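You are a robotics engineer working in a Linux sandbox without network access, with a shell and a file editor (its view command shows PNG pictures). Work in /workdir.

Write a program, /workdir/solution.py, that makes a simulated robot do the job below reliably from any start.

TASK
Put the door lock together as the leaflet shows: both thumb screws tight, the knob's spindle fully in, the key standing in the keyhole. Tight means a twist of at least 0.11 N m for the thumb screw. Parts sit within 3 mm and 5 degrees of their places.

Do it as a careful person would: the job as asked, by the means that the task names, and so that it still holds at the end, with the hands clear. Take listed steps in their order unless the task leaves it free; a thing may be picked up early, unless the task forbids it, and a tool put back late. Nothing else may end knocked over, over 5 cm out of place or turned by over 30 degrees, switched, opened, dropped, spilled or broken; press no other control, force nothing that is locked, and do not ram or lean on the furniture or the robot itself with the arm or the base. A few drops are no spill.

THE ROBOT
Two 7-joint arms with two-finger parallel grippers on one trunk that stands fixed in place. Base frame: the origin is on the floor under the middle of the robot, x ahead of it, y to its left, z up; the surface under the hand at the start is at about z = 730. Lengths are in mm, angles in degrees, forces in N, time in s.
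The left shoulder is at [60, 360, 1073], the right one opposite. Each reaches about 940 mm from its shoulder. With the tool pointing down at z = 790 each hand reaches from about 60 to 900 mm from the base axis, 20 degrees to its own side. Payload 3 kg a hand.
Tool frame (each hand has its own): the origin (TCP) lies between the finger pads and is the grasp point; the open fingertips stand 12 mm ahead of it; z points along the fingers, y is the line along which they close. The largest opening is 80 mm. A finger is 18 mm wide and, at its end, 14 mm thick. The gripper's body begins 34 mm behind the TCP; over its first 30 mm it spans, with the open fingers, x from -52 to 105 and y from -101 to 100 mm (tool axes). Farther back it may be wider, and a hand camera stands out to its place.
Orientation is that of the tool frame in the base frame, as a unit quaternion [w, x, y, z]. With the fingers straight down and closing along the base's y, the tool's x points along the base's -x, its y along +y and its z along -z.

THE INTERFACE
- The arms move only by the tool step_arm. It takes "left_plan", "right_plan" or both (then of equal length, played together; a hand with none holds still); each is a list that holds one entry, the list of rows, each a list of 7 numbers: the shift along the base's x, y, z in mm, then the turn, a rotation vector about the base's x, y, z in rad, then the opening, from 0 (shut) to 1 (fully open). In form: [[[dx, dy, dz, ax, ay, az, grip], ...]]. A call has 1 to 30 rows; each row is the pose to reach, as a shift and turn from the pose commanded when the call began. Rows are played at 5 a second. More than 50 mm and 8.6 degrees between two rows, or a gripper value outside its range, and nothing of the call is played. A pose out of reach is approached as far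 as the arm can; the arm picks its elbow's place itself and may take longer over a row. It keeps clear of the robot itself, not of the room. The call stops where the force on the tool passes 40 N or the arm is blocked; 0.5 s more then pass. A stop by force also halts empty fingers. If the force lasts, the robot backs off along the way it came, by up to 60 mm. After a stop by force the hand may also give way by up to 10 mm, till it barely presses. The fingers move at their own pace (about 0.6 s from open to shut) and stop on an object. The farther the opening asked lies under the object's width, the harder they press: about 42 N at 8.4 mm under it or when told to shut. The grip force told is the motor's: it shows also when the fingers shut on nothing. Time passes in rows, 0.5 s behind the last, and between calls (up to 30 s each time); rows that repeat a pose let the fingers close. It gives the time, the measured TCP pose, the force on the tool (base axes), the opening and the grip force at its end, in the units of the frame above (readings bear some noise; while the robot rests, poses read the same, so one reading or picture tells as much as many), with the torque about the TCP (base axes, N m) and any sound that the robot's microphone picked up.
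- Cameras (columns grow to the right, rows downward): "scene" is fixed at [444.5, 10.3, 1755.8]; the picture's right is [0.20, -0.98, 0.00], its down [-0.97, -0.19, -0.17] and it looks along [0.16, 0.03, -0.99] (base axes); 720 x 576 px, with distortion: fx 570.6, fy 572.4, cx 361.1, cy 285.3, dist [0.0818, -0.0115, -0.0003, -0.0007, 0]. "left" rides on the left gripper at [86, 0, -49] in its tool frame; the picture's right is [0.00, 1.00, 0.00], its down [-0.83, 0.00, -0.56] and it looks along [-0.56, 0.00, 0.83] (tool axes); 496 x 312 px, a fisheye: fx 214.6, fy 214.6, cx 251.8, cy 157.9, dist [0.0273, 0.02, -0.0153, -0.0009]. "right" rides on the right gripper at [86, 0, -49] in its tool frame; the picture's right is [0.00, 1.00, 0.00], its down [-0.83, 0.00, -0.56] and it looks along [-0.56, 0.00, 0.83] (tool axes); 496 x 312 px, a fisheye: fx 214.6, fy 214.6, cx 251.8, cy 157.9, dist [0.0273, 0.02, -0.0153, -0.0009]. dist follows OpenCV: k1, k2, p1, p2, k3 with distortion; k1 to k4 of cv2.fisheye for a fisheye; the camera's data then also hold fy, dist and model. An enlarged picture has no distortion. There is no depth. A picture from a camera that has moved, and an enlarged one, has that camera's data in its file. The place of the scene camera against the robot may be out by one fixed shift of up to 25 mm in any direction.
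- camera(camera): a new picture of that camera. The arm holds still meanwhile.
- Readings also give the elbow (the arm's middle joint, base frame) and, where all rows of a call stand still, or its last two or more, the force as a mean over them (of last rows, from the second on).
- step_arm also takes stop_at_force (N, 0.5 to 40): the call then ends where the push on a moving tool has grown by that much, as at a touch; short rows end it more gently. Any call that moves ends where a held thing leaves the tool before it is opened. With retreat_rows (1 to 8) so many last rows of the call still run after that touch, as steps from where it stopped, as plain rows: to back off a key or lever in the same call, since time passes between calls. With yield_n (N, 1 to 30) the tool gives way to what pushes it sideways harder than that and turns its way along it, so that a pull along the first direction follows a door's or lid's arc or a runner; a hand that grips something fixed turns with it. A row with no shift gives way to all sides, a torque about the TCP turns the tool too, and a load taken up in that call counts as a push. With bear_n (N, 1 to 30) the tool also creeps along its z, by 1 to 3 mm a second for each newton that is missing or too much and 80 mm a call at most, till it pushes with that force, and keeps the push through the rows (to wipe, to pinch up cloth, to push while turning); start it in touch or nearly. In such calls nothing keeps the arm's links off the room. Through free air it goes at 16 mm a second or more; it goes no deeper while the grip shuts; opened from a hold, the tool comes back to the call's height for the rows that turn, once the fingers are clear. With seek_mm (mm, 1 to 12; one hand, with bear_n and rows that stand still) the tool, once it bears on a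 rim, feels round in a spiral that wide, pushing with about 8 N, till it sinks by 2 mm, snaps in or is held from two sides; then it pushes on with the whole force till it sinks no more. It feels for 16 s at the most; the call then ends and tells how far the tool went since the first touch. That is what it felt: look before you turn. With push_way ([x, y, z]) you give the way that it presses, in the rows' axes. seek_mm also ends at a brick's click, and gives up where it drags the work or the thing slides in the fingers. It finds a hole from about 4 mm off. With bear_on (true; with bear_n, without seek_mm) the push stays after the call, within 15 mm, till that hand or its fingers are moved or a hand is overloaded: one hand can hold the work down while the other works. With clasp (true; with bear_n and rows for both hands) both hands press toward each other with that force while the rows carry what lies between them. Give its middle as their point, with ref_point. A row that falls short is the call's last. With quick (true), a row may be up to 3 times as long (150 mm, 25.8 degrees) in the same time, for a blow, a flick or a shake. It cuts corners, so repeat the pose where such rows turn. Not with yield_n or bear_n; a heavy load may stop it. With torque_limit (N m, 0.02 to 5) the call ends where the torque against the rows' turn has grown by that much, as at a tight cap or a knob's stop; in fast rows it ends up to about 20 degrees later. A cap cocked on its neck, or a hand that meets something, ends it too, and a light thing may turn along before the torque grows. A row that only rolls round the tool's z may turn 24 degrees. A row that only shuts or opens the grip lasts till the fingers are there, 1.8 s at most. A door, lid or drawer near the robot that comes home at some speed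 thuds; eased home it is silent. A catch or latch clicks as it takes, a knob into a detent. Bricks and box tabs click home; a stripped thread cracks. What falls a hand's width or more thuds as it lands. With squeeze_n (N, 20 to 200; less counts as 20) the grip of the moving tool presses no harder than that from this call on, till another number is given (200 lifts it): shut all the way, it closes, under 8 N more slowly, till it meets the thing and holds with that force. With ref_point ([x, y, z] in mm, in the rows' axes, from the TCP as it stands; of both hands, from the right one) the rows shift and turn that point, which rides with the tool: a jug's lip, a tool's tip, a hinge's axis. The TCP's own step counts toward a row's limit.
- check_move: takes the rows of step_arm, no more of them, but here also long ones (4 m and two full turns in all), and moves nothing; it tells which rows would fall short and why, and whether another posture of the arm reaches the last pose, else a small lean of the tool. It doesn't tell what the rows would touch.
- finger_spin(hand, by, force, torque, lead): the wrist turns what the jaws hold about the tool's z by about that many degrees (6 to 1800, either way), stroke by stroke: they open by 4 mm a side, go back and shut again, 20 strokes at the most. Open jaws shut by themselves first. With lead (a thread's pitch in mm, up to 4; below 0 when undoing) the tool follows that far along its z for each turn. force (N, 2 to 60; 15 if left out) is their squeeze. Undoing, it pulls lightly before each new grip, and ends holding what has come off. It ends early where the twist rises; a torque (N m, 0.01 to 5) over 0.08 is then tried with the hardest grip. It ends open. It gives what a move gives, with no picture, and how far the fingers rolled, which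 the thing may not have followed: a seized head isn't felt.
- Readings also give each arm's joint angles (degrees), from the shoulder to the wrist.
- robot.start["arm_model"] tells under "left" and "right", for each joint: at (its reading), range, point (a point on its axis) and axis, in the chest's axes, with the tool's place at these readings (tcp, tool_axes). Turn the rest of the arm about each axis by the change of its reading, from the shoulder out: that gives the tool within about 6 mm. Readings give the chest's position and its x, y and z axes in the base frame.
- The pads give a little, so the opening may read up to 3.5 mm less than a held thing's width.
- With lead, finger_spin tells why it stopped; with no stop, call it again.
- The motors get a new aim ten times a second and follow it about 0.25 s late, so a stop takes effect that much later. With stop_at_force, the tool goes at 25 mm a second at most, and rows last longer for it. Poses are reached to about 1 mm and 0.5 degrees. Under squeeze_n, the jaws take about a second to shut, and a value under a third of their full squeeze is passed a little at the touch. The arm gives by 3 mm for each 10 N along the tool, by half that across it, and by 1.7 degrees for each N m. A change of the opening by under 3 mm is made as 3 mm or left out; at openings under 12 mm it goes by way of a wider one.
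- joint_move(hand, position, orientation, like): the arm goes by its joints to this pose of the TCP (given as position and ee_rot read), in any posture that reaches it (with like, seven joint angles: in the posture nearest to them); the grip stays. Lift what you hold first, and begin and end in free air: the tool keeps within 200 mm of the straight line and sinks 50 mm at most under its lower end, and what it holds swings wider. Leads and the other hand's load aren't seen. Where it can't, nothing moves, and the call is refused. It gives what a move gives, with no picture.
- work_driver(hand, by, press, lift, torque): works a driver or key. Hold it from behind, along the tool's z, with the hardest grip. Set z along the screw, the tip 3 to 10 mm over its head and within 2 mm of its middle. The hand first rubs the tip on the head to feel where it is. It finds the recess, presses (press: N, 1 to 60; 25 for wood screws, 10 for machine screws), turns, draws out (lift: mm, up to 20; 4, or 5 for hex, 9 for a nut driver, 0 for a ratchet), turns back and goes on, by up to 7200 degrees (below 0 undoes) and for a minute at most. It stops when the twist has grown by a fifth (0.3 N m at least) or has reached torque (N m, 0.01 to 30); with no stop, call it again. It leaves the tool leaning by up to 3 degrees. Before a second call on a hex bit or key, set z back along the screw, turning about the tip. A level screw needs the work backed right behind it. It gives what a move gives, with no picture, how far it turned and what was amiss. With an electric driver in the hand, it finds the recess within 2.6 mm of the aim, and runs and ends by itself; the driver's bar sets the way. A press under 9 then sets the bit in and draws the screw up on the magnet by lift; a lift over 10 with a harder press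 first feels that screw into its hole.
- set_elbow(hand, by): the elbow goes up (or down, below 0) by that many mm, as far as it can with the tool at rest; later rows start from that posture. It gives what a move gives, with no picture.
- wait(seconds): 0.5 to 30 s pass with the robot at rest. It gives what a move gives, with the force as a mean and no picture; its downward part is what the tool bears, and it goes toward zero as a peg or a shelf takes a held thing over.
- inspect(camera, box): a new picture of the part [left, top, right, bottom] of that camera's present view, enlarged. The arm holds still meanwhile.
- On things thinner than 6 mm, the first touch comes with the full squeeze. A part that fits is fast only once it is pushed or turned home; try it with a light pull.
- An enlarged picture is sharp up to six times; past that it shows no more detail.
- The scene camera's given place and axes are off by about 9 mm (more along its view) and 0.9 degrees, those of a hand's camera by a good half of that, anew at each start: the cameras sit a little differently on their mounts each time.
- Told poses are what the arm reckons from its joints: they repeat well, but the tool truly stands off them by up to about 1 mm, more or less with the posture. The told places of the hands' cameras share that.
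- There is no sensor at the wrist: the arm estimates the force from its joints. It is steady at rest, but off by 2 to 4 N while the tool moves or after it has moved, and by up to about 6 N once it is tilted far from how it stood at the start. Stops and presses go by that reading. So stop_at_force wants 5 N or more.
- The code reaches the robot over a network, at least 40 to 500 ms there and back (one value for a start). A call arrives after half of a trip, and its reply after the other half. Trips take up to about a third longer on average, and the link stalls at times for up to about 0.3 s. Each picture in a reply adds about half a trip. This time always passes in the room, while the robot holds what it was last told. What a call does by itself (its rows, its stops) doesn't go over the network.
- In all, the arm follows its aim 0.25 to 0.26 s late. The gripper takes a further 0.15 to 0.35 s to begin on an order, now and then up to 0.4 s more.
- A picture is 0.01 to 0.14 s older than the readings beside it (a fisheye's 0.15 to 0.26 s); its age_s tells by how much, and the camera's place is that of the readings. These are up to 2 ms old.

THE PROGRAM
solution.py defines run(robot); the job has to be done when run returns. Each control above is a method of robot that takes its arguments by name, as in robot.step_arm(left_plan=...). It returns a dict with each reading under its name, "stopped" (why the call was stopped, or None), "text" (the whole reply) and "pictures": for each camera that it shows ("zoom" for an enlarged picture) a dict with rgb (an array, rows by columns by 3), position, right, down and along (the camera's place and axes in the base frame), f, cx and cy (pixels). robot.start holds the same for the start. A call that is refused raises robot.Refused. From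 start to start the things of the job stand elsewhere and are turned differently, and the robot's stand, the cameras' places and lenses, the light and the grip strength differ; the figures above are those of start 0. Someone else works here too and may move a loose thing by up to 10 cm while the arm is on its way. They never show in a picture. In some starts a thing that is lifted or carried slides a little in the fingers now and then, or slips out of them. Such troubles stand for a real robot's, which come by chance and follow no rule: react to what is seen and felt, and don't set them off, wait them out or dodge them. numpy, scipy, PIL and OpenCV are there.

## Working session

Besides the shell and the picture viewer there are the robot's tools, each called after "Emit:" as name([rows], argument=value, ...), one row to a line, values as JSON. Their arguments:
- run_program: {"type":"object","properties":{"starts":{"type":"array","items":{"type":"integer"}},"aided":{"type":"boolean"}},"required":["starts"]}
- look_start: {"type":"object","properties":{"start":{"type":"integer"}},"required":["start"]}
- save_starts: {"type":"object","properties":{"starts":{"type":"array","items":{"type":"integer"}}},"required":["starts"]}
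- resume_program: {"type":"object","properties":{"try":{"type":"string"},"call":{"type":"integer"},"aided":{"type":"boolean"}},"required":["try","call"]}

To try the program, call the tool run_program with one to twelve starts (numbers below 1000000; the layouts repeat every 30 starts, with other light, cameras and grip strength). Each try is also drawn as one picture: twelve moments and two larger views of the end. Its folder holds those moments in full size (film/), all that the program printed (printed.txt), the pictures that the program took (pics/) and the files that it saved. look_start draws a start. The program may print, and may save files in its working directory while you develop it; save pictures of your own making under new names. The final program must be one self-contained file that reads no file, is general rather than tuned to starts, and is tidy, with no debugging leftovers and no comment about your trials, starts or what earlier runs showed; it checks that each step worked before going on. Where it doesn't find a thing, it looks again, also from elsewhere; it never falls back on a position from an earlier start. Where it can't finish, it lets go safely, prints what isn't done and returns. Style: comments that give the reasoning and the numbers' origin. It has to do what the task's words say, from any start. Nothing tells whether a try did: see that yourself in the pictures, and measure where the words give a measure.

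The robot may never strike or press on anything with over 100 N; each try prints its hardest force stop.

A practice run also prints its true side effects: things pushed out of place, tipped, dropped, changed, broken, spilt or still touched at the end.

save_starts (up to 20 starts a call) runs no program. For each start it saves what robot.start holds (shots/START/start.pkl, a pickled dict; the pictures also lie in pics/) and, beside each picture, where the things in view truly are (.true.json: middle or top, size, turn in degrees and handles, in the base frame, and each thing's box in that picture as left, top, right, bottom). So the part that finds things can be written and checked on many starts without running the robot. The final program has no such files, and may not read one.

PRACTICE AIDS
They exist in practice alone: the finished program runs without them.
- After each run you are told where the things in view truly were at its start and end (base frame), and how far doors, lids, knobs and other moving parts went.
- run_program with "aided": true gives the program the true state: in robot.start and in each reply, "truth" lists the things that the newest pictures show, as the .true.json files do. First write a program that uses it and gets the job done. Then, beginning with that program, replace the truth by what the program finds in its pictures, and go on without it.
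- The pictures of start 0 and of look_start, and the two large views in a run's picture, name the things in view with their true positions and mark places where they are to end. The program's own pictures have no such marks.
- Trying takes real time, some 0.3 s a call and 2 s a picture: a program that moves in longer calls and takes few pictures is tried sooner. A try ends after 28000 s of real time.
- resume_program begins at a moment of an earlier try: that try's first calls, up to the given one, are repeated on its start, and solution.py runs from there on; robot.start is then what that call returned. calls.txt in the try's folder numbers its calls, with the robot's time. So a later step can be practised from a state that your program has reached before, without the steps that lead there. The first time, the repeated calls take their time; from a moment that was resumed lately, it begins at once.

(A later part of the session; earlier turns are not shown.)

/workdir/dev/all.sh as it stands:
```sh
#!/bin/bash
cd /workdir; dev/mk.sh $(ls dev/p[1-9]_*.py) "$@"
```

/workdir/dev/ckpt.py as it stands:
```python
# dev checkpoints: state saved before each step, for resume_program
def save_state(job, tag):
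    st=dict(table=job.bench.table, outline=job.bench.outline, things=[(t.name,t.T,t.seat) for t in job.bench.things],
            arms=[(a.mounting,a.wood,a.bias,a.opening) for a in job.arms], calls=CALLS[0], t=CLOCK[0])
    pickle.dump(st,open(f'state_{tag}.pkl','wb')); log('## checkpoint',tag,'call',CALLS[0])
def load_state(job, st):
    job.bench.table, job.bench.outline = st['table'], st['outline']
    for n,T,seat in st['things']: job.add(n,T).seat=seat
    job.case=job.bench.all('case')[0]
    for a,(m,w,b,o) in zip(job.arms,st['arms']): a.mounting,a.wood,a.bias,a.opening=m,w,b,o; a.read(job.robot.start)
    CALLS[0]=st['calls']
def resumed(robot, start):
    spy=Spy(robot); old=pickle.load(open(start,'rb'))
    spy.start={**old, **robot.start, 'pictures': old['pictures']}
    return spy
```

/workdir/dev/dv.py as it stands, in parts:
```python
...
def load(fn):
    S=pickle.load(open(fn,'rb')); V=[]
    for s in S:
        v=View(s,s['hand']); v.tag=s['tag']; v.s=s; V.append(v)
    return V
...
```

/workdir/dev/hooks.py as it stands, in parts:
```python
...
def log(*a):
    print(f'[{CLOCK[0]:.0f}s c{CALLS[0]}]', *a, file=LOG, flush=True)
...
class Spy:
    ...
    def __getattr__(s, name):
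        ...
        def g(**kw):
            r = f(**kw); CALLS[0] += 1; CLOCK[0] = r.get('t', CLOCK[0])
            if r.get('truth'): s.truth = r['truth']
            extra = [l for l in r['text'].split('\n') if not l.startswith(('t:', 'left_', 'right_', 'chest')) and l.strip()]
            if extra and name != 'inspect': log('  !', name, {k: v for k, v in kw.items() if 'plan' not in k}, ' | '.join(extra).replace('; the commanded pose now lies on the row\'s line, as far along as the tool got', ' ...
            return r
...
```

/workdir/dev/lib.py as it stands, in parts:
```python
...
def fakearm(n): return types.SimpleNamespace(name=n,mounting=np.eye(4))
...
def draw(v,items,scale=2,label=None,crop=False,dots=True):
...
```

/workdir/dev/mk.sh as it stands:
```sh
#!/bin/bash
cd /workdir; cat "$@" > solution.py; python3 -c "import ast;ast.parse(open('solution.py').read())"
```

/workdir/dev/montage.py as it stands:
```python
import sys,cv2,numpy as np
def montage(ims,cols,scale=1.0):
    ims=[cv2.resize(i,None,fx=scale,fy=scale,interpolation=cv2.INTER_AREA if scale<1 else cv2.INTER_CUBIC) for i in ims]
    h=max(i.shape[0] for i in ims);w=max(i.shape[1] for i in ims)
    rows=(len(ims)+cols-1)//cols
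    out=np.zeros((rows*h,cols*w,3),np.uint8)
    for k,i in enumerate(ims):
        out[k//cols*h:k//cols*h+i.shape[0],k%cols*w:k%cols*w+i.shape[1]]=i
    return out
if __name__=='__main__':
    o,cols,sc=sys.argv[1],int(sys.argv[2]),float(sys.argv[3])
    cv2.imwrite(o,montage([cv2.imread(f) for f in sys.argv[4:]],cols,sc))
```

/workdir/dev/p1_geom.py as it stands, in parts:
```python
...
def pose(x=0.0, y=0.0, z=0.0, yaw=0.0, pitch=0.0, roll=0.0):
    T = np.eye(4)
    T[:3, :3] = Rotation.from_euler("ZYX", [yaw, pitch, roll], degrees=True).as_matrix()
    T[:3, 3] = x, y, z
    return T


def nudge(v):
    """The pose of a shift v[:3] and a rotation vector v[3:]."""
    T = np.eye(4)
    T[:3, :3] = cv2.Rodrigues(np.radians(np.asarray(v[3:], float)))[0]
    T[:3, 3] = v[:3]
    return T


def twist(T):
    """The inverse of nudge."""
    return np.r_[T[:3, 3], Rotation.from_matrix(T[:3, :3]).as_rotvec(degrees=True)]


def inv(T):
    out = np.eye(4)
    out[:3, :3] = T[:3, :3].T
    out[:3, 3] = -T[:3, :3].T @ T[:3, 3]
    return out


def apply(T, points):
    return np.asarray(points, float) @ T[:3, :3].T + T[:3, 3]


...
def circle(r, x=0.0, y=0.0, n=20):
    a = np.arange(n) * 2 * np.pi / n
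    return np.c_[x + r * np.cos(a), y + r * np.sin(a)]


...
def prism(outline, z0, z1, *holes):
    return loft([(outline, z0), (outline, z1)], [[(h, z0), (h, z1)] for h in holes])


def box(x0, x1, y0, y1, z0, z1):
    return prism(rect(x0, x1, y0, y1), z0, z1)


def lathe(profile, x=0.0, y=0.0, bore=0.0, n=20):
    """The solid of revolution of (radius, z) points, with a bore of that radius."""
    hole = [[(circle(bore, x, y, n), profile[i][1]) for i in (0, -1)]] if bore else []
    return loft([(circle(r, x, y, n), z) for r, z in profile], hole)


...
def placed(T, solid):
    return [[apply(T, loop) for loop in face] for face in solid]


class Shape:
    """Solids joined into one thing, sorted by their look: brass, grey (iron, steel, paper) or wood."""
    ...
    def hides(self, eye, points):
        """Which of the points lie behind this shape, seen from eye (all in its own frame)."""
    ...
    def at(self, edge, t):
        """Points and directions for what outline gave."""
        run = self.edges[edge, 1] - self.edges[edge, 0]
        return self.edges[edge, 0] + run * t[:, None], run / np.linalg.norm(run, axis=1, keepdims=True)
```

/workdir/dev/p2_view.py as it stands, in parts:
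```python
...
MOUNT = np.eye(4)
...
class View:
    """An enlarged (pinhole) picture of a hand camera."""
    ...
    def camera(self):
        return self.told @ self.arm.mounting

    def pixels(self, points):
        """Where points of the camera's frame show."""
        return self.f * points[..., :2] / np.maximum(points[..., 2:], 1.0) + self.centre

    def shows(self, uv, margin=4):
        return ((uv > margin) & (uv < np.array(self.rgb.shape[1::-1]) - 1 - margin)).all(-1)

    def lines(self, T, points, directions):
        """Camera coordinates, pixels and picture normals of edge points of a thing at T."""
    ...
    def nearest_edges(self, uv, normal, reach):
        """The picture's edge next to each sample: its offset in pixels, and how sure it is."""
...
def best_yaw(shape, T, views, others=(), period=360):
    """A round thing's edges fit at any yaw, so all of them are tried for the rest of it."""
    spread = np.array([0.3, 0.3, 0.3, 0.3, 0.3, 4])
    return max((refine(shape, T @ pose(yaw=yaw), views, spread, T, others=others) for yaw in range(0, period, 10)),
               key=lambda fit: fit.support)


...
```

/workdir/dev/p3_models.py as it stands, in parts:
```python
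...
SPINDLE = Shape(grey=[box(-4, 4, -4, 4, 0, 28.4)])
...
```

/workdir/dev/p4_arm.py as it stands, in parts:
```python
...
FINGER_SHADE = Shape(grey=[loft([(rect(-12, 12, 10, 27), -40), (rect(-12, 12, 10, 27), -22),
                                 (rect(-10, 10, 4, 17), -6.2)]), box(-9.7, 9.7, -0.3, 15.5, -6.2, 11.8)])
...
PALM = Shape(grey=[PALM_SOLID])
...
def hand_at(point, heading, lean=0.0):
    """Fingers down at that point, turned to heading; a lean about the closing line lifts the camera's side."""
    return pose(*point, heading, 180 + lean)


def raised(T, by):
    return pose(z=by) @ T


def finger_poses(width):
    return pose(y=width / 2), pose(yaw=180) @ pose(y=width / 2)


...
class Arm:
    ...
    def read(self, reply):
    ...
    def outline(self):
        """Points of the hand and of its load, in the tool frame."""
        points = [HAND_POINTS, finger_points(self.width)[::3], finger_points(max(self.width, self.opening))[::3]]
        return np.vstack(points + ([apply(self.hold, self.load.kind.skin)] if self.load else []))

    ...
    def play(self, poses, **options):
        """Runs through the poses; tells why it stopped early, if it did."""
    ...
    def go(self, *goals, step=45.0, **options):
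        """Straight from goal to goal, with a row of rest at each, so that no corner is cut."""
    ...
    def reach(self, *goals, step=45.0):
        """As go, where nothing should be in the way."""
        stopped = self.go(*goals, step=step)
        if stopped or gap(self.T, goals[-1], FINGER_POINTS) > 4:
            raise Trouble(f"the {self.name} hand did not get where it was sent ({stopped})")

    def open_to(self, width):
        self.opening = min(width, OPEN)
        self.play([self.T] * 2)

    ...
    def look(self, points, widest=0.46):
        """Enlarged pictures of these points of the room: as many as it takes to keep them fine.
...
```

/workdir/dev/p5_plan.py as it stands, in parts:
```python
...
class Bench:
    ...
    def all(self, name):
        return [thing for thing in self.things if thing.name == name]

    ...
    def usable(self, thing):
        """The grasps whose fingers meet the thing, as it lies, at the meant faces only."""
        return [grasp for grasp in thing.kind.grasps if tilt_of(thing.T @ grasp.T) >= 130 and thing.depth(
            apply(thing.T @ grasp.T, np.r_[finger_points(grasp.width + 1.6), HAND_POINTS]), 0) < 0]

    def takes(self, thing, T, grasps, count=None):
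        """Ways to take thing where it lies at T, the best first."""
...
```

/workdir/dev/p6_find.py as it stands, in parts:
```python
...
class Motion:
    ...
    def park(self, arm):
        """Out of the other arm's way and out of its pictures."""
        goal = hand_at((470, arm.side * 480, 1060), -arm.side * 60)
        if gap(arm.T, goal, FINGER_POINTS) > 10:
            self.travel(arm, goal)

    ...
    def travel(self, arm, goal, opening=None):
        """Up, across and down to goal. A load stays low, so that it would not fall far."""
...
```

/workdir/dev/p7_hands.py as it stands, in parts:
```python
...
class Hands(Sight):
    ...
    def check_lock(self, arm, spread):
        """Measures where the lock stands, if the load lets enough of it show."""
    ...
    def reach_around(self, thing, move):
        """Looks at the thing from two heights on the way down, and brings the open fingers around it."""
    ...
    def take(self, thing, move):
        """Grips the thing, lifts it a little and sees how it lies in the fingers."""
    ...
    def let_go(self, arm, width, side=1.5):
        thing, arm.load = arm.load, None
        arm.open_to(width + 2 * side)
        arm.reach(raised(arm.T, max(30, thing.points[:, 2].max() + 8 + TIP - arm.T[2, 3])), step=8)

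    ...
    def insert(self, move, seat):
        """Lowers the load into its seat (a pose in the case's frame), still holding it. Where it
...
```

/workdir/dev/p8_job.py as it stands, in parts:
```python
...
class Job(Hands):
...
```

View /workdir/runs/019_start0/film.png

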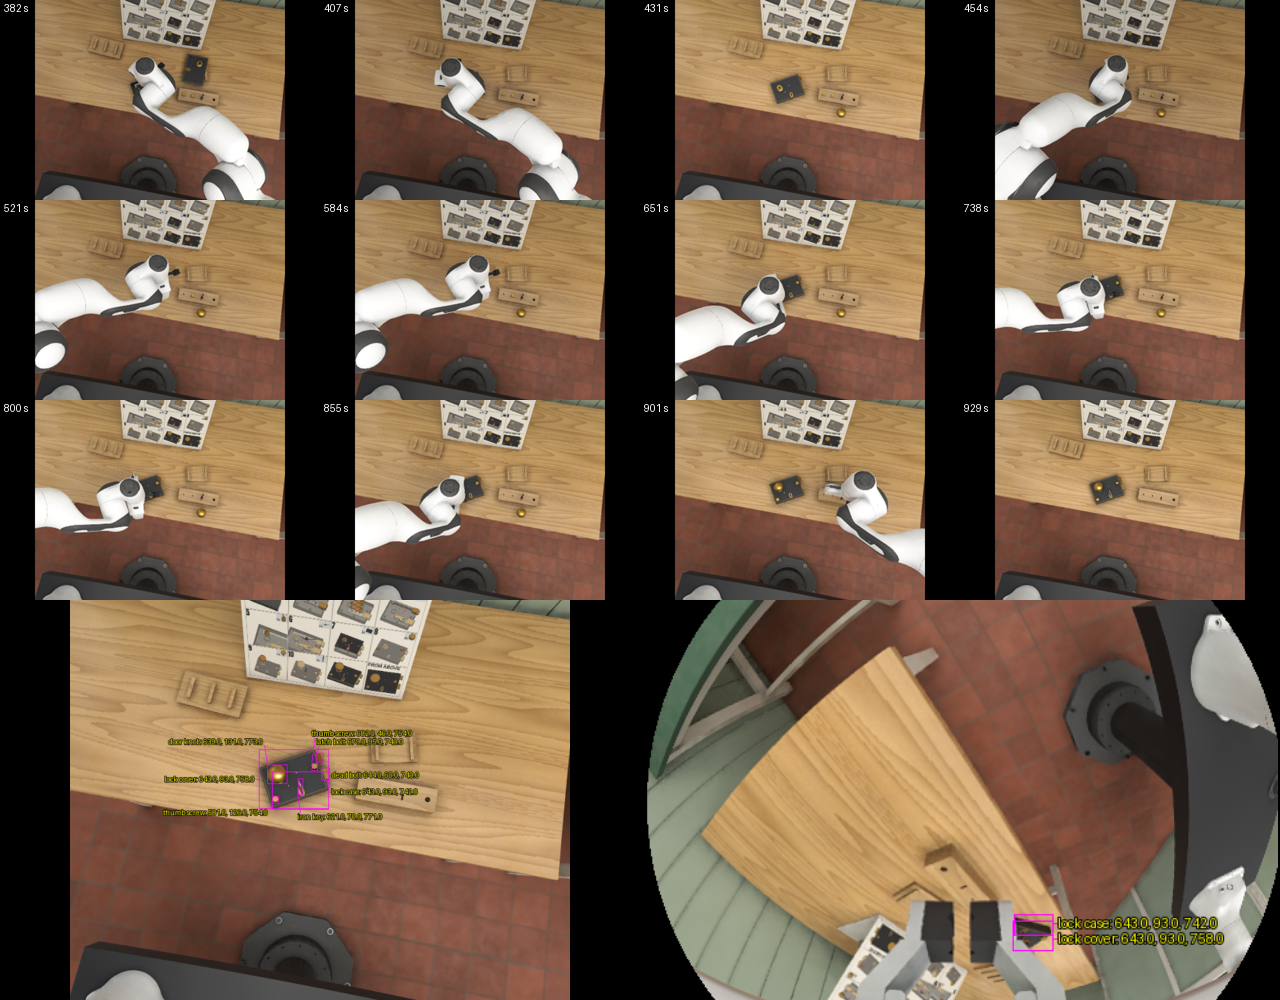

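```bash
cd /workdir && sed -i "s/'chest')) and l.strip()\]/'chest', 'left joints', 'right joints')) and l.strip()]/" dev/hooks.py; grep '  fit' runs/019_start0/log.txt | sed 's/sd.*//' | grep -E 'knob|key|screw' | sed -n '7,14p;44,80p' | cut -c1-90
```

```text
[448s c75]   fit 24 thumb screw hand v1 n255 s0.78 d [-0.39  0.    0.21 -0.08 -0.05  0.12]
[450s c79]   fit 26 thumb screw hand v1 n257 s0.81 d [-0.02  0.03  0.03 -0.03 -0.19 -0.01]
[450s c79]   fit 27 thumb screw hand v1 n257 s0.81 d [-0.44  0.03  0.27 -0.08 -0.43 -0.06]
[454s c87]   fit 29 thumb screw hand v1 n252 s0.65 d [-0.21  0.   -0.33 -0.02  0.03  0.  ]
[454s c87]   fit 30 thumb screw hand v1 n254 s0.69 d [-2.21 -0.03  0.77 -0.32 -1.96  0.04]
[454s c87]   fit 31 thumb screw hand v1 n256 s0.71 d [-0.02 -0.03 -0.   -0.02  0.37  0.01]
[620s c103]   fit 34 thumb screw  v1 n255 s0.74 d [-0.11 -0.39  0.5  -0.03 -0.   -0.  ] 
[625s c105]   fit 35 thumb screw  v1 n199 s0.76 d [ 1.8   0.85 -0.11  0.    0.   -0.03] 
[674s c157]   fit 75 thumb screw hand v1 n258 s0.70 d [-0.04 -0.02  0.02 -0.02 -0.02  0.01
[859s c166]   fit 78 thumb screw  v1 n246 s0.77 d [-1.31 -0.68  0.58 -0.   -0.12 -0.04] 
[863s c168]   fit 79 knob  v1 n240 s0.82 d [ 0.87 -0.1   0.44 -0.   -0.01 -0.4 ] 
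[865s c170]   fit 80 knob  v2 n631 s0.72 d [ 0.02  0.07 -0.06 -0.02  0.01 -0.13] 
[873s c175]   fit 81 knob hand v1 n384 s0.79 d [ 0.42  0.13  0.42 -0.18 -0.21  0.04] 
[873s c175]   fit 82 knob hand v1 n381 s0.80 d [ 0.58  0.14  0.4  -0.21 -0.59  0.39] 
[878s c177]   fit 83 knob hand v1 n353 s0.80 d [ 0.25 -0.02  0.1  -0.07  0.03  0.04] 
[878s c177]   fit 84 knob hand v1 n382 s0.81 d [ 0.53 -0.03 -0.08 -0.12  0.41 -0.  ] 
[880s c180]   fit 86 knob hand v1 n355 s0.79 d [ 0.15 -0.02  0.07 -0.02 -0.06  0.02] 
[880s c180]   fit 87 knob hand v1 n385 s0.81 d [ 0.53  0.   -0.19 -0.01  1.07  0.45] 
[880s c180]   fit 88 knob hand v1 n360 s0.81 d [-0.    0.01  0.   -0.02 -0.1   0.01] 
[886s c183]   fit 90 knob hand v1 n354 s0.73 d [ 0.16 -0.01  0.08 -0.02  0.17  0.02] 
[886s c183]   fit 91 knob hand v1 n350 s0.72 d [ 0.21 -0.01  0.05 -0.05  0.22  0.2 ] 
[890s c189]   fit 94 knob  v1 n348 s0.84 d [ 0.41  0.3   1.11 -0.03  0.17 -0.04] 
[897s c192]   fit 95 key  v1 n268 s0.83 d [-0.36  0.03 -0.   -0.11  0.   -0.07] 
[900s c194]   fit 96 key  v2 n319 s0.64 d [-0.66  0.27 -0.57  0.09 -0.01 -0.31] 
[909s c200]   fit 97 key hand v1 n241 s0.63 d [-0.03 -0.02  0.02 -0.03 -0.28 -0.04] 
[909s c200]   fit 98 key hand v1 n240 s0.75 d [ 0.3   0.18  1.63  0.29 -3.8   0.55] 
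[909s c200]   fit 99 key hand v1 n241 s0.76 d [-0.02  0.04 -0.01  0.05 -0.02 -0.05] 
[912s c202]   fit 100 key hand v1 n249 s0.77 d [ 0.01 -0.01 -0.03  0.02  0.15 -0.09] 
[912s c202]   fit 101 key hand v1 n251 s0.78 d [ 0.45 -0.02 -0.28  0.   -0.06 -0.1 ] 
[915s c205]   fit 103 key hand v1 n246 s0.75 d [-0.01 -0.   -0.   -0.01  0.03  0.03] 
[915s c205]   fit 104 key hand v1 n264 s0.76 d [-0.28 -0.01  0.18  0.02  0.15 -0.04] 
[919s c209]   fit 106 key hand v1 n260 s0.53 d [-0.03  0.03 -0.04 -0.22 -0.04  0.14] 
[919s c209]   fit 107 key hand v1 n233 s0.62 d [ 0.16 -0.17  0.44 -0.4  -4.82  1.15] 
[919s c209]   fit 108 key hand v1 n230 s0.60 d [ 0.03 -0.03  0.04 -0.07 -0.    0.1 ] 
[924s c216]   fit 111 key  v1 n337 s0.79 d [0.85 0.2  0.6  0.29 0.32 0.15] 
```

```bash
cd /workdir && python3 - <<'E'
import cv2,sys
sys.path.insert(0,'dev')
from montage import montage
ims=[]
for k in (23,26,31,34,83,91,102-2,108):
    im=cv2.imread(f'runs/019_start0/fits/{k:03d}.jpg'); ims.append(im)
cv2.imwrite('out/a.png',montage(ims,4,0.55))
E
```

```text
(no output)
```

View /workdir/out/a.png

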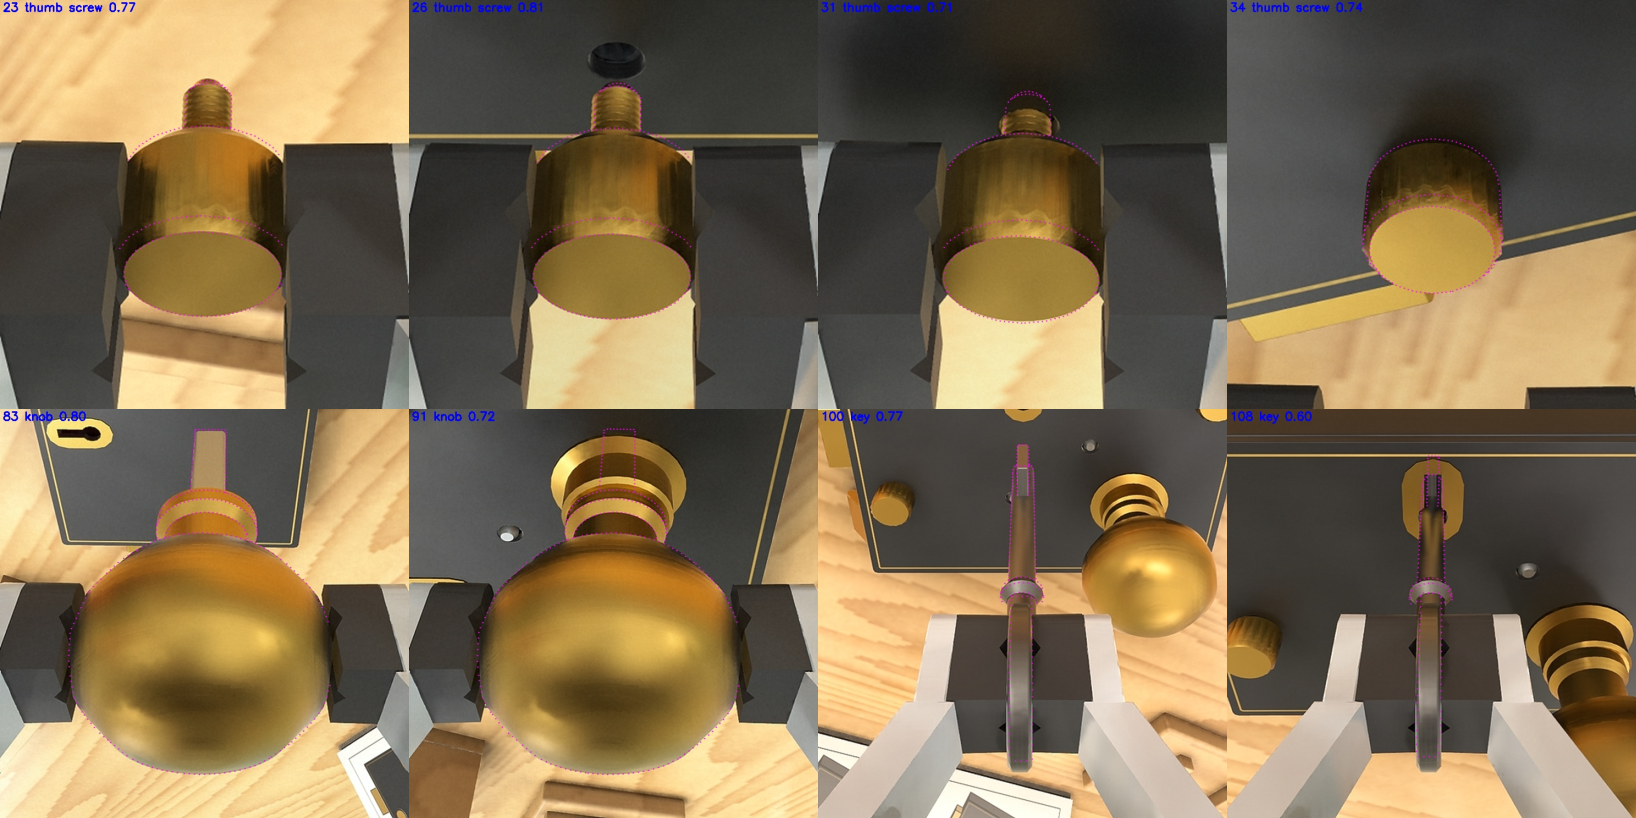

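```bash
cd /workdir && head -3 runs/019_start0/calls.txt; grep -n finger_spin runs/019_start0/calls.txt; cat > dev/e10.py <<'E'
def run(robot):
    job=Job(resumed(robot,'/workdir/shots/0/start.pkl')); B=job.bench
    load_state(job,pickle.load(open('/workdir/runs/019_start0/state_thumb screw.pkl','rb')))
    L,R=job.arms; out=[]
    def keep(v,tag,T): out.append(dict(tag=tag,arm=v.arm.name,T=T,mounting=v.arm.mounting,rgb=v.rgb,f=v.f,cx=v.centre[0],cy=v.centre[1],right=v.told[:3,0],down=v.told[:3,1],along=v.told[:3,2],position=v.told[:3,3],width=R.width))
    s=[t for t in B.all('thumb screw') if t.seat is not None][0]
    job.reach_around(s,B.takes(s,s.T,s.kind.grasps[:1])[0]) if False else None
    mv=[m for m in B.takes(s,s.T,s.kind.grasps) if m.arm is L][0]; job.reach_around(s,mv); L.open_to(0)
    T0=L.T
    for a in list(range(0,10,2))+list(range(10,70,5)):
        L.play([T0@pose(yaw=a)]*3); log('turn',a,round(twist(inv(T0)@L.T)[5],1),L.reply['left_torque'],L.force)
        if abs(L.reply['left_torque'][2])>0.9: break
    L.open_to(25); L.reach(raised(L.T,30)); job.check_lock(L,(3,3,.5,.1,.1,8))
    for name in ('key','thumb screw','knob'):
        t=[t for t in B.all(name) if t.seat is None][0]; T1=t.T
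        mv=[m for m in B.takes(t,t.T,B.usable(t)) if m.arm is R][0]; job.take(t,mv); hold=R.hold
        job.travel(R,hand_at((600,0,1050),0))
        for v in R.look(np.r_[t.points-4,t.points+4]): keep(v,name,R.T)
        C=hand_at((0,0,0),-90,-60); C=pose(*(np.array([600,0,1025])-apply(C@MOUNT,230*np.array([0,-0.05,1]))))@C
        L.go(pose(y=120)@C,C); log(name,twist(inv(C)@L.T))
        for h in (0,45,90) if name!='key' else (0,30):
            if h==90: continue
            R.go(hand_at((600,0,1050),h)); R.look(t.points); keep(L.look(t.points)[0],name,R.T)
        L.go(pose(y=150)@C); job.park(L)
        R.hold=hold; job.travel(R,raised(T1,45)@inv(hold)); R.go(raised(T1,0.5)@inv(hold),step=3,stop_at_force=8); job.let_go(R,mv.grasp.width,4)
    pickle.dump(out,open('side.pkl','wb'))
E
dev/all.sh dev/hooks.py dev/ckpt.py dev/e10.py
```

```text
1 2.6 s step_arm
2 5.4 s step_arm
3 8.0 s step_arm
352:352 520.9 s finger_spin
353:353 583.6 s finger_spin
354:354 617.2 s finger_spin
418:418 737.8 s finger_spin
419:419 800.1 s finger_spin
420:420 855.4 s finger_spin
```

Emit:
resume_program(try="019_start0", call=361)

```text
start 0: the program ran to its end; ended at 788 s after 105 calls; force stops 0; side effects: none; picture: runs/020_start0/film.png
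truly, at the start (base frame, mm): lock case middle [726.0, 135.0, 742.0], turned -68.0 degrees; dead bolt middle [623.0, 333.0, 737.0], turned -72.0 degrees; latch bolt middle [714.0, 416.0, 737.0], turned 72.0 degrees; square-holed follower middle [616.0, 204.0, 739.0], turned 152.0 degrees; latch spring middle [756.0, -12.0, 737.0], turned 150.0 degrees; lock lever middle [829.0, 402.0, 751.0], turned -4.0 degrees; lock lever middle [825.0, 347.0, 751.0], turned -4.0 degrees; lock lever middle [822.0, 293.0, 751.0], turned -4.0 degrees; lock cover middle [792.0, -136.0, 755.0], turned 177.0 degrees; door knob middle [570.0, -193.0, 767.0], turned -126.0 degrees; iron key middle [649.0, -187.0, 774.0], turned -90.0 degrees; thumb screw middle [648.0, -97.0, 767.0], turned -90.0 degrees; thumb screw middle [648.0, -142.0, 767.0], turned -90.0 degrees; screw holder middle [649.0, -172.0, 748.0], turned -90.0 degrees; cover holder middle [775.0, -149.0, 739.0], turned -78.0 degrees; lever holder middle [829.0, 347.0, 740.0], turned -94.0 degrees
truly, at the end (base frame, mm): lock case middle [647.0, 90.0, 742.0], turned -62.0 degrees; dead bolt middle [647.0, 58.0, 740.0], turned -61.0 degrees; latch bolt middle [684.0, 92.0, 740.0], turned -62.0 degrees; square-holed follower middle [648.0, 132.0, 742.0], turned -62.0 degrees; lock lever middle [640.0, 76.0, 743.0], turned -62.0 degrees; lock cover middle [648.0, 91.0, 758.0], turned -62.0 degrees; door knob middle [570.0, -193.0, 767.0], turned -126.0 degrees; iron key middle [665.0, -185.0, 795.0], turned -86.0 degrees; thumb screw middle [685.0, 43.0, 754.0], turned -74.0 degrees; thumb screw middle [650.0, -136.0, 771.0], turned -111.0 degrees; screw holder middle [649.0, -171.0, 748.0], turned -90.0 degrees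; cover holder middle [775.0, -149.0, 739.0], turned -78.0 degrees
```

```bash
cd /workdir && grep -v '  fit' runs/020_start0/log.txt | cut -c1-200; cat > /tmp/a.py <<'E'
exec(open('/workdir/dev/lib.py').read())
D=pickle.load(open('runs/020_start0/side.pkl','rb'))
print([(d['tag'],d['arm'],round(d['f'])) for d in D])
cv2.imwrite('out/a.png',montage([d['rgb'][:,:,::-1] for d in D],3,0.9))
E
python3 /tmp/a.py
```

```text
[632s c111] turn 0 -0.2 [0.11, -0.1, 0.0] [-2.7  0.3  3.1]
[634s c112] turn 2 1.7 [0.14, -0.03, 0.13] [-0.1 -0.9  0.9]
[635s c113] turn 4 4.2 [0.01, 0.2, 0.12] [1.  0.4 2.3]
[636s c114] turn 6 5.9 [0.08, 0.02, 0.13] [ 0.6 -0.3  3. ]
[637s c115] turn 8 8.1 [-0.02, 0.12, 0.12] [0.  0.1 2.9]
[638s c116] turn 10 10.1 [-0.08, 0.19, 0.12] [ 1.2 -3.   2.4]
[640s c117] turn 15 14.9 [-0.06, -0.03, 0.05] [ 0.2 -0.6  2.2]
[641s c118] turn 20 19.6 [-0.1, -0.07, 0.09] [-3.4 -1.5  1.3]
[642s c119] turn 25 25.4 [0.05, 0.23, 0.22] [-3.1 -0.8  3. ]
[643s c120] turn 30 30.1 [-0.16, 0.04, 0.08] [-5.8  1.1  2.9]
[644s c121] turn 35 35.0 [-0.04, 0.17, 0.12] [ 0.2 -3.2  1.3]
[646s c122] turn 40 39.9 [-0.08, 0.1, 0.03] [-1.4 -2.5  1.1]
[647s c123] turn 45 45.1 [0.12, -0.12, 0.05] [-1.9  0.6  2.7]
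[648s c124] turn 50 49.9 [0.05, 0.08, 0.09] [-3.3 -0.9  1.7]
[650s c125] turn 55 54.9 [-0.09, -0.04, 0.28] [-1.6 -2.7 -0.3]
[651s c126] turn 60 60.0 [0.18, 0.31, 0.21] [ 0.5 -3.1  1.1]
[652s c127] turn 65 65.5 [0.06, 0.27, -0.1] [-1.   1.  -0.8]
[682s c147] key [-0.12  0.16  0.51 -0.22  0.13 -0.06]
[697s c157]   ! step_arm {'stop_at_force': 8} stopped in row 9 (right hand): the force on the tool changed by as much as was asked
[723s c172] thumb screw [ 0.33 -0.38  0.61  0.07 -0.16 -0.04]
[739s c182]   ! step_arm {'stop_at_force': 8} stopped in row 15 (right hand): the force on the tool changed by as much as was asked
[766s c196] knob [-0.18  0.55  0.75  0.1   0.09 -0.15]
[('key', 'right', 596), ('key', 'left', 1247), ('key', 'left', 1260), ('thumb screw', 'right', 1187), ('thumb screw', 'left', 1299), ('thumb screw', 'left', 1299), ('knob', 'right', 558), ('knob', 'left', 1297), ('knob', 'left', 1297)]
```

View /workdir/out/a.png

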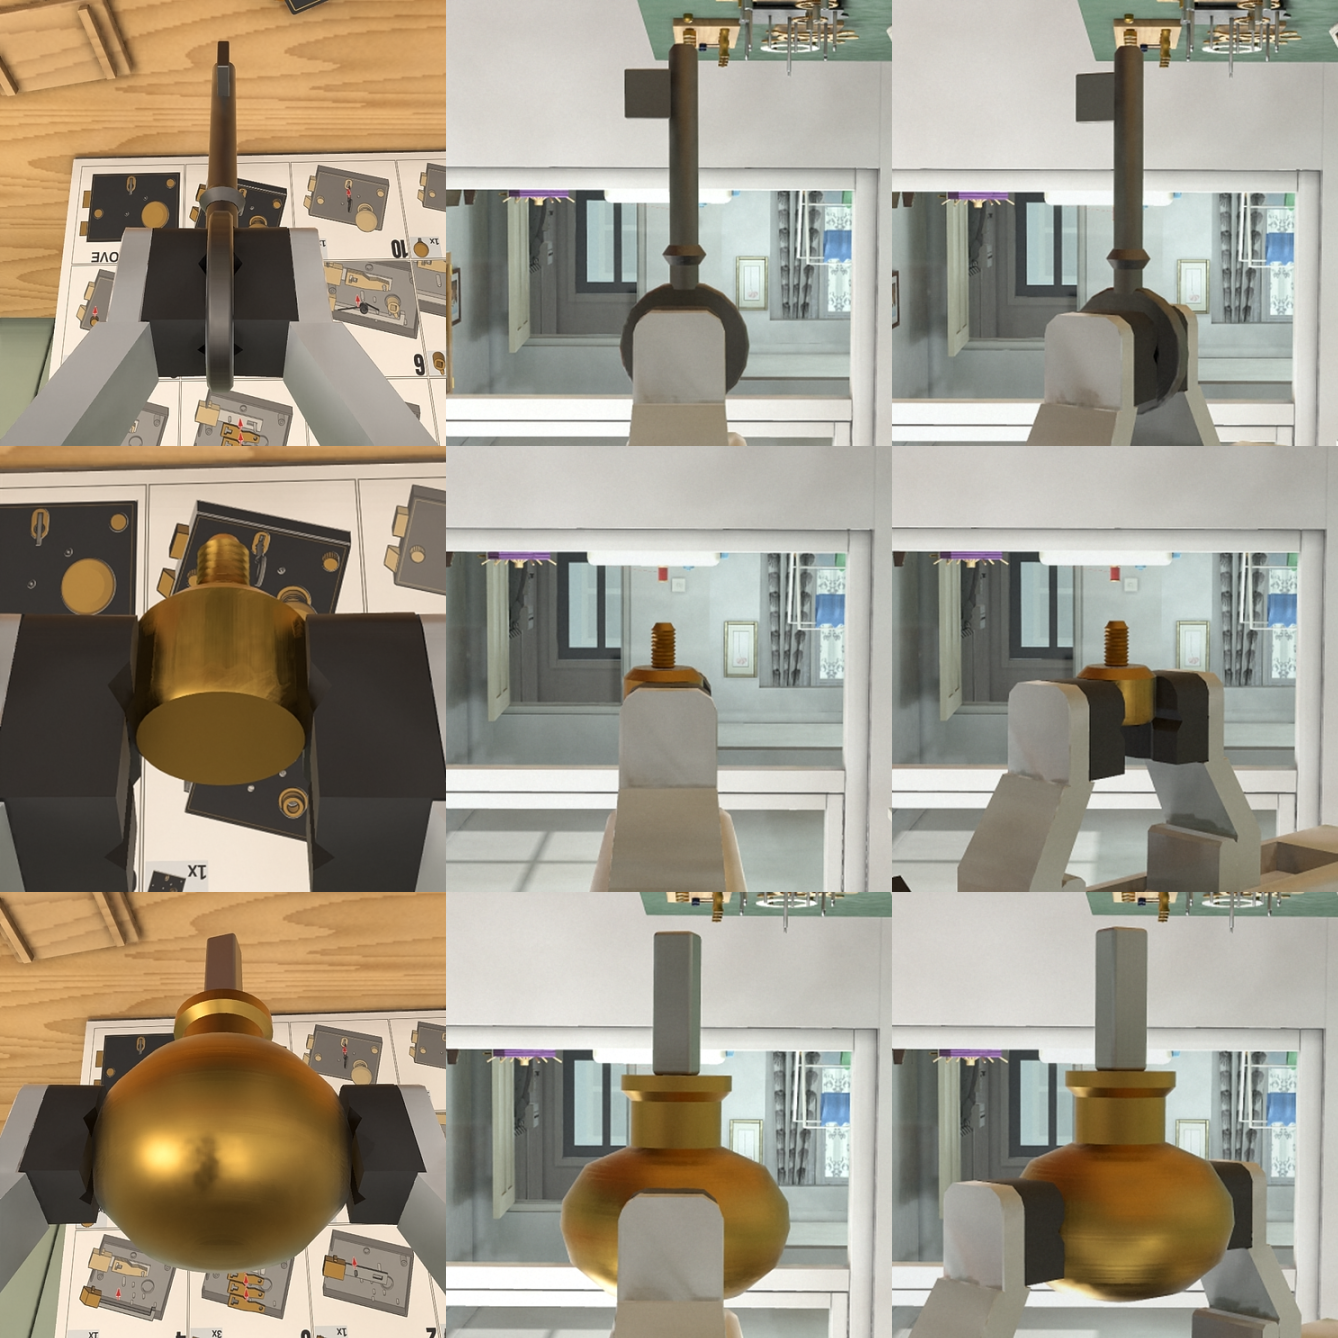

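```bash
cd /workdir && cat > dev/e11.py <<'E'
def run(robot):
    job=Job(resumed(robot,'/workdir/shots/0/start.pkl')); L=job.arms[0]; robot=job.robot
    def show(tag):
        r=robot.camera(camera='left'); tr={t['name']:t for t in sorted(r['truth'],key=lambda t:-abs(t['centre'][0]-685))}
        log(tag,[(n,tr[n]['centre'],tr[n]['yaw']) for n in ('thumb screw','lock cover') if n in tr],r['left_position'],r['left_torque'],r['left_gripper_force'])
        return tr
    log(show('start')['thumb screw'])
    for tq in (0.05,0.08,0.11,0.14,0.14,0.18,0.25,0.4,0.8):
        L.read(robot.finger_spin(hand='left',by=360,lead=0.8 if tq<0.06 else 0.01,torque=tq)); show(tq)
E
dev/all.sh dev/hooks.py dev/ckpt.py dev/e11.py
cat > /tmp/a.py <<'E'
exec(open('/workdir/dev/lib.py').read())
D=pickle.load(open('runs/020_start0/side.pkl','rb'))
# rectify the square-on side view onto the tool's x-z plane, 10 px/mm
ims=[]
for k in (1,4,7):
    d=D[k]; a=fakearm(d['arm']); a.mounting=d['mounting']; v=View(d,a)
    S=inv(v.camera)@d['T']; K=np.array([[v.f,0,v.centre[0]],[0,v.f,v.centre[1]],[0,0,1]])
    H=K@S[:3,[0,2,3]]@np.array([[.1,0,-25],[0,.1,-15],[0,0,1]])
    im=cv2.warpPerspective(d['rgb'][:,:,::-1].copy(),H,(500,850),flags=cv2.INTER_CUBIC|cv2.WARP_INVERSE_MAP)
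    for z in range(-10,70,10): cv2.line(im,(0,150+z*10),(500,150+z*10),(0,0,255),1); cv2.putText(im,str(z),(2,148+z*10),0,.5,(0,0,255))
    for x in range(-20,21,10): cv2.line(im,(250+10*x,0),(250+10*x,850),(0,0,255),1)
    ims.append(im); print(inv(S)[:3,3])
cv2.imwrite('out/a.png',montage(ims,3))
E
python3 /tmp/a.py; grep -E 'hand v' runs/020_start0/log.txt | cut -c1-100
```

```text
[ -5.8  232.56  34.7 ]
[ -2.14 232.85  36.81]
[ -3.95 232.59  35.05]
[674s c144]   fit 6 key hand v1 n239 s0.69 d [-0.2   0.17 -0.09  0.15 -0.87  0.33] sd [0.42 0.16 0.3
[674s c144]   fit 7 key hand v1 n250 s0.76 d [ 0.37  0.21  1.92  0.2  -3.89  0.2 ] sd [1.42 0.15 0.9
[674s c144]   fit 8 key hand v1 n245 s0.77 d [-0.01  0.01  0.03  0.01 -0.08 -0.01] sd [0.42 0.14 0.3
[714s c169]   fit 11 thumb screw hand v1 n264 s0.73 d [ 0.14  0.06  0.2  -0.05 -0.01  0.  ] sd [0.38
[714s c169]   fit 12 thumb screw hand v1 n262 s0.74 d [-0.43  0.07  0.53 -0.18 -0.5   0.  ] sd [0.84
[758s c193]   fit 15 knob hand v1 n365 s0.74 d [ 0.11 -0.1   0.17  0.06 -0.19  0.01] sd [0.27 0.15 0
[758s c193]   fit 16 knob hand v1 n363 s0.76 d [ 0.1  -0.06  0.24  0.34 -0.7   1.45] sd [0.36 0.17 0
```

View /workdir/out/a.png

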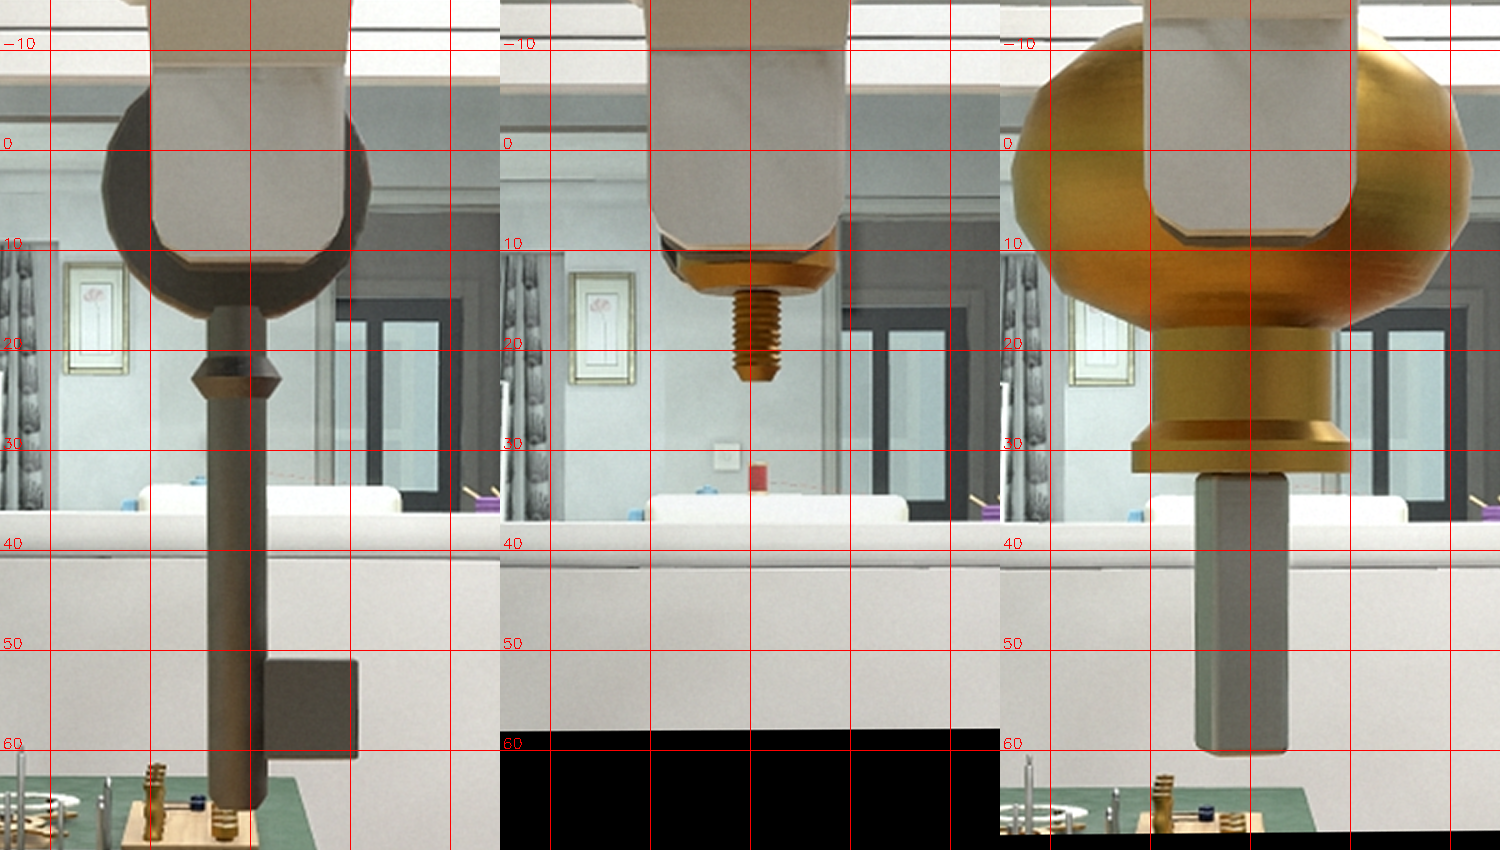

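Emit:
resume_program(try="019_start0", call=353, aided=true)

```text
start 0: the program crashed; ended at 584 s after 1 calls; force stops 0; side effects: none; picture: runs/021_start0/film.png
truly, at the start (base frame, mm): lock case middle [726.0, 135.0, 742.0], turned -68.0 degrees; dead bolt middle [623.0, 333.0, 737.0], turned -72.0 degrees; latch bolt middle [714.0, 416.0, 737.0], turned 72.0 degrees; square-holed follower middle [616.0, 204.0, 739.0], turned 152.0 degrees; latch spring middle [756.0, -12.0, 737.0], turned 150.0 degrees; lock lever middle [829.0, 402.0, 751.0], turned -4.0 degrees; lock lever middle [825.0, 347.0, 751.0], turned -4.0 degrees; lock lever middle [822.0, 293.0, 751.0], turned -4.0 degrees; lock cover middle [792.0, -136.0, 755.0], turned 177.0 degrees; door knob middle [570.0, -193.0, 767.0], turned -126.0 degrees; iron key middle [649.0, -187.0, 774.0], turned -90.0 degrees; thumb screw middle [648.0, -97.0, 767.0], turned -90.0 degrees; thumb screw middle [648.0, -142.0, 767.0], turned -90.0 degrees; screw holder middle [649.0, -172.0, 748.0], turned -90.0 degrees; cover holder middle [775.0, -149.0, 739.0], turned -78.0 degrees; lever holder middle [829.0, 347.0, 740.0], turned -94.0 degrees
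truly, at the end (base frame, mm): lock case middle [646.0, 90.0, 742.0], turned -60.0 degrees; dead bolt middle [647.0, 58.0, 740.0], turned -59.0 degrees; latch bolt middle [682.0, 93.0, 740.0], turned -60.0 degrees; lock cover middle [647.0, 90.0, 758.0], turned -60.0 degrees; door knob middle [570.0, -193.0, 767.0], turned -126.0 degrees; iron key middle [650.0, -186.0, 774.0], turned -90.0 degrees; thumb screw middle [685.0, 44.0, 755.0], turned 121.0 degrees; thumb screw middle [649.0, -141.0, 767.0], turned -90.0 degrees; cover holder middle [775.0, -149.0, 739.0], turned -78.0 degrees; screw holder middle [650.0, -171.0, 748.0], turned -90.0 degrees; lock leaflet middle [999.0, 63.0, 863.0], turned -88.0 degrees; lever holder middle [829.0, 347.0, 740.0], turned -94.0 degrees
Traceback (most recent call last):
  File "solution.py", line 1728, in run
    log(show('start')['thumb screw'])
        ~~~~^^^^^^^^^
  File "solution.py", line 1726, in show
    log(tag,[(n,tr[n]['centre'],tr[n]['yaw']) for n in ('thumb screw','lock cover') if n in tr],r['left_position'],r['left_torque'],r['left_gripper_force'])
                                                                                                ~^^^^^^^^^^^^^^^^^
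KeyError: 'left_position'
```

```bash
cd /workdir && sed -i "s/,r\['left_position'\],r\['left_torque'\],r\['left_gripper_force'\])/,L.T[:3,3])/" dev/e11.py && dev/all.sh dev/hooks.py dev/ckpt.py dev/e11.py
cat > dev/t6.py <<'E'
exec(open('/workdir/dev/lib.py').read())
D=pickle.load(open('runs/020_start0/side.pkl','rb'))
def key(p): return Shape(grey=[lathe([(p[0],0),(p[1],p[2]),(p[1],p[3]),(p[4],p[5]),(p[1],p[6]),(p[1],50.5)],n=14),box(-p[7],p[7],-p[8],-2.5,p[9],p[10]),placed(pose(z=p[11],pitch=90),prism(circle(p[12]),-p[13],p[13],circle(8.2)))])
def screw(p): return Shape(brass=[lathe([(p[0],0),(p[1],1),(p[1],p[2])],n=14),lathe([(p[3],p[2]),(p[4],p[5]),(p[4],p[6]),(p[7],20)])])
def knob(p): return Shape(brass=[lathe([(p[0],p[1]),(p[0],p[2]),(p[3],p[4]),(p[3],p[5]),(p[6],46.5),(p[7],50),(p[8],53.5),(p[9],58.5),(p[10],62),(p[11],65),(p[12],68),(p[13],70.5),(p[14],72.5),(3,73.6)],n=24)],grey=[box(-p[15],p[15],-p[15],p[15],0,p[1])])
ims=[]
for ks,fn,p0,H in (((0,1,2),key,[2.3,3,.7,41.2,4.5,43.1,45.4,1.4,12.15,5.2,15,62.6,13.35,1.8],pose(-1.35,0,66)@pose(yaw=90,pitch=0,roll=180)),
                   ((3,4,5),screw,[1.5,2.4,9,6.5,8,10.7,18.7,7.1],pose(.6,0,23.1)@pose(roll=180)),
                   ((6,7,8),knob,[11,28.3,31.4,8.9,33.5,42.7,17.8,20.2,22.4,23.05,22.4,21.5,18.5,15.5,10,4],pose(-.85,0,60.5)@pose(roll=180))):
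    V=[]
    for k in ks:
        d=D[k]; a=fakearm(d['arm']); a.mounting=d['mounting']; v=View(d,a); v.told=inv(d['T'])@v.told
        v.blockers=[(PALM,np.eye(4)),*((FINGER_SHADE,T) for T in finger_poses(d['width']))]; V.append(v)
    if fn is knob: H=best_yaw(SPINDLE,H,V,[(knob(p0),H)],90).T
    if fn is key and apply(H,[0,-10,10])[0]<0: H=H@pose(yaw=180)
    n=len(p0); x0=np.r_[p0,np.zeros(9)]; x=x0.copy()
    P=lambda x,i: pose(*(x[n+6:]*(i>0)))@H@nudge(x[n:n+6])
    for reach in (8,6,4,3,3):
        sh=fn(x[:n]); obs=[]
        for i,v in enumerate(V):
            T=P(x,i); eye=(inv(T)@v.camera)[:3,3]; e,t=sh.outline(eye,0.5); p,dr=sh.at(e,t); w=apply(T,p); ok=~sh.hides(eye,p)
            for b,W in v.blockers: ok&=~b.hides(apply(inv(W),v.camera[:3,3]),apply(inv(W),w))
            _,uv,nr=v.lines(T,p,dr); ok&=v.shows(uv); off,sure=v.nearest_edges(uv[ok],nr[ok],reach)
            obs.append((e[ok],t[ok],uv[ok]+off[:,None]*nr[ok],nr[ok],sure))
        def res(x):
            sh=fn(x[:n]); r=[(x-x0)/np.r_[np.full(n,.5),2,2,2,3,3,3,.5,.5,.5]*2]
            for i,(v,(e,t,tg,nr,sure)) in enumerate(zip(V,obs)):
                r.append(((v.pixels(apply(inv(v.camera)@P(x,i),sh.at(e,t)[0]))-tg)*nr).sum(1)*sure)
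            return np.concatenate(r)
        x=least_squares(res,x,loss='cauchy',f_scale=.8,diff_step=None,max_nfev=8).x
    print(fn.__name__,x[:n],'hold',x[n:n+6],'cross',x[n+6:],P(x,0)[:3,3])
    ims+=[draw(v,[(fn(x[:n]),P(x,i))],1.6,crop=True) for i,v in enumerate(V[:2])]
cv2.imwrite('out/a.png',montage(ims,6,0.8))
E
OMP_NUM_THREADS=1 python3 dev/t6.py
```

```text
key [-1.5   2.97  0.76 41.43  4.71 43.42 45.44  1.36 11.95  5.56 15.25 62.29 13.25  2.05] hold [-0.04 -0.83 -0.19 -0.14 -0.09  0.42] cross [-0.78  0.27  0.06] [-0.52  0.04 66.19]
screw [ 1.54  2.18  9.    5.53  8.08 10.98 18.55  7.07] hold [ 0.72 -0.15 -0.32 -0.15 -0.    0.57] cross [-0.68 -0.45 -0.43] [ 1.32  0.15 23.42]
knob [10.97 27.81 30.84  8.92 32.83 41.82 18.61 20.67 22.74 23.   21.94 21.11 17.21 15.08  7.94  3.74] hold [ 0.58 -0.03  0.19  0.14  0.11  5.65] cross [-0.63 -0.23 -0.3 ] [-0.31 -0.18 60.39]
```

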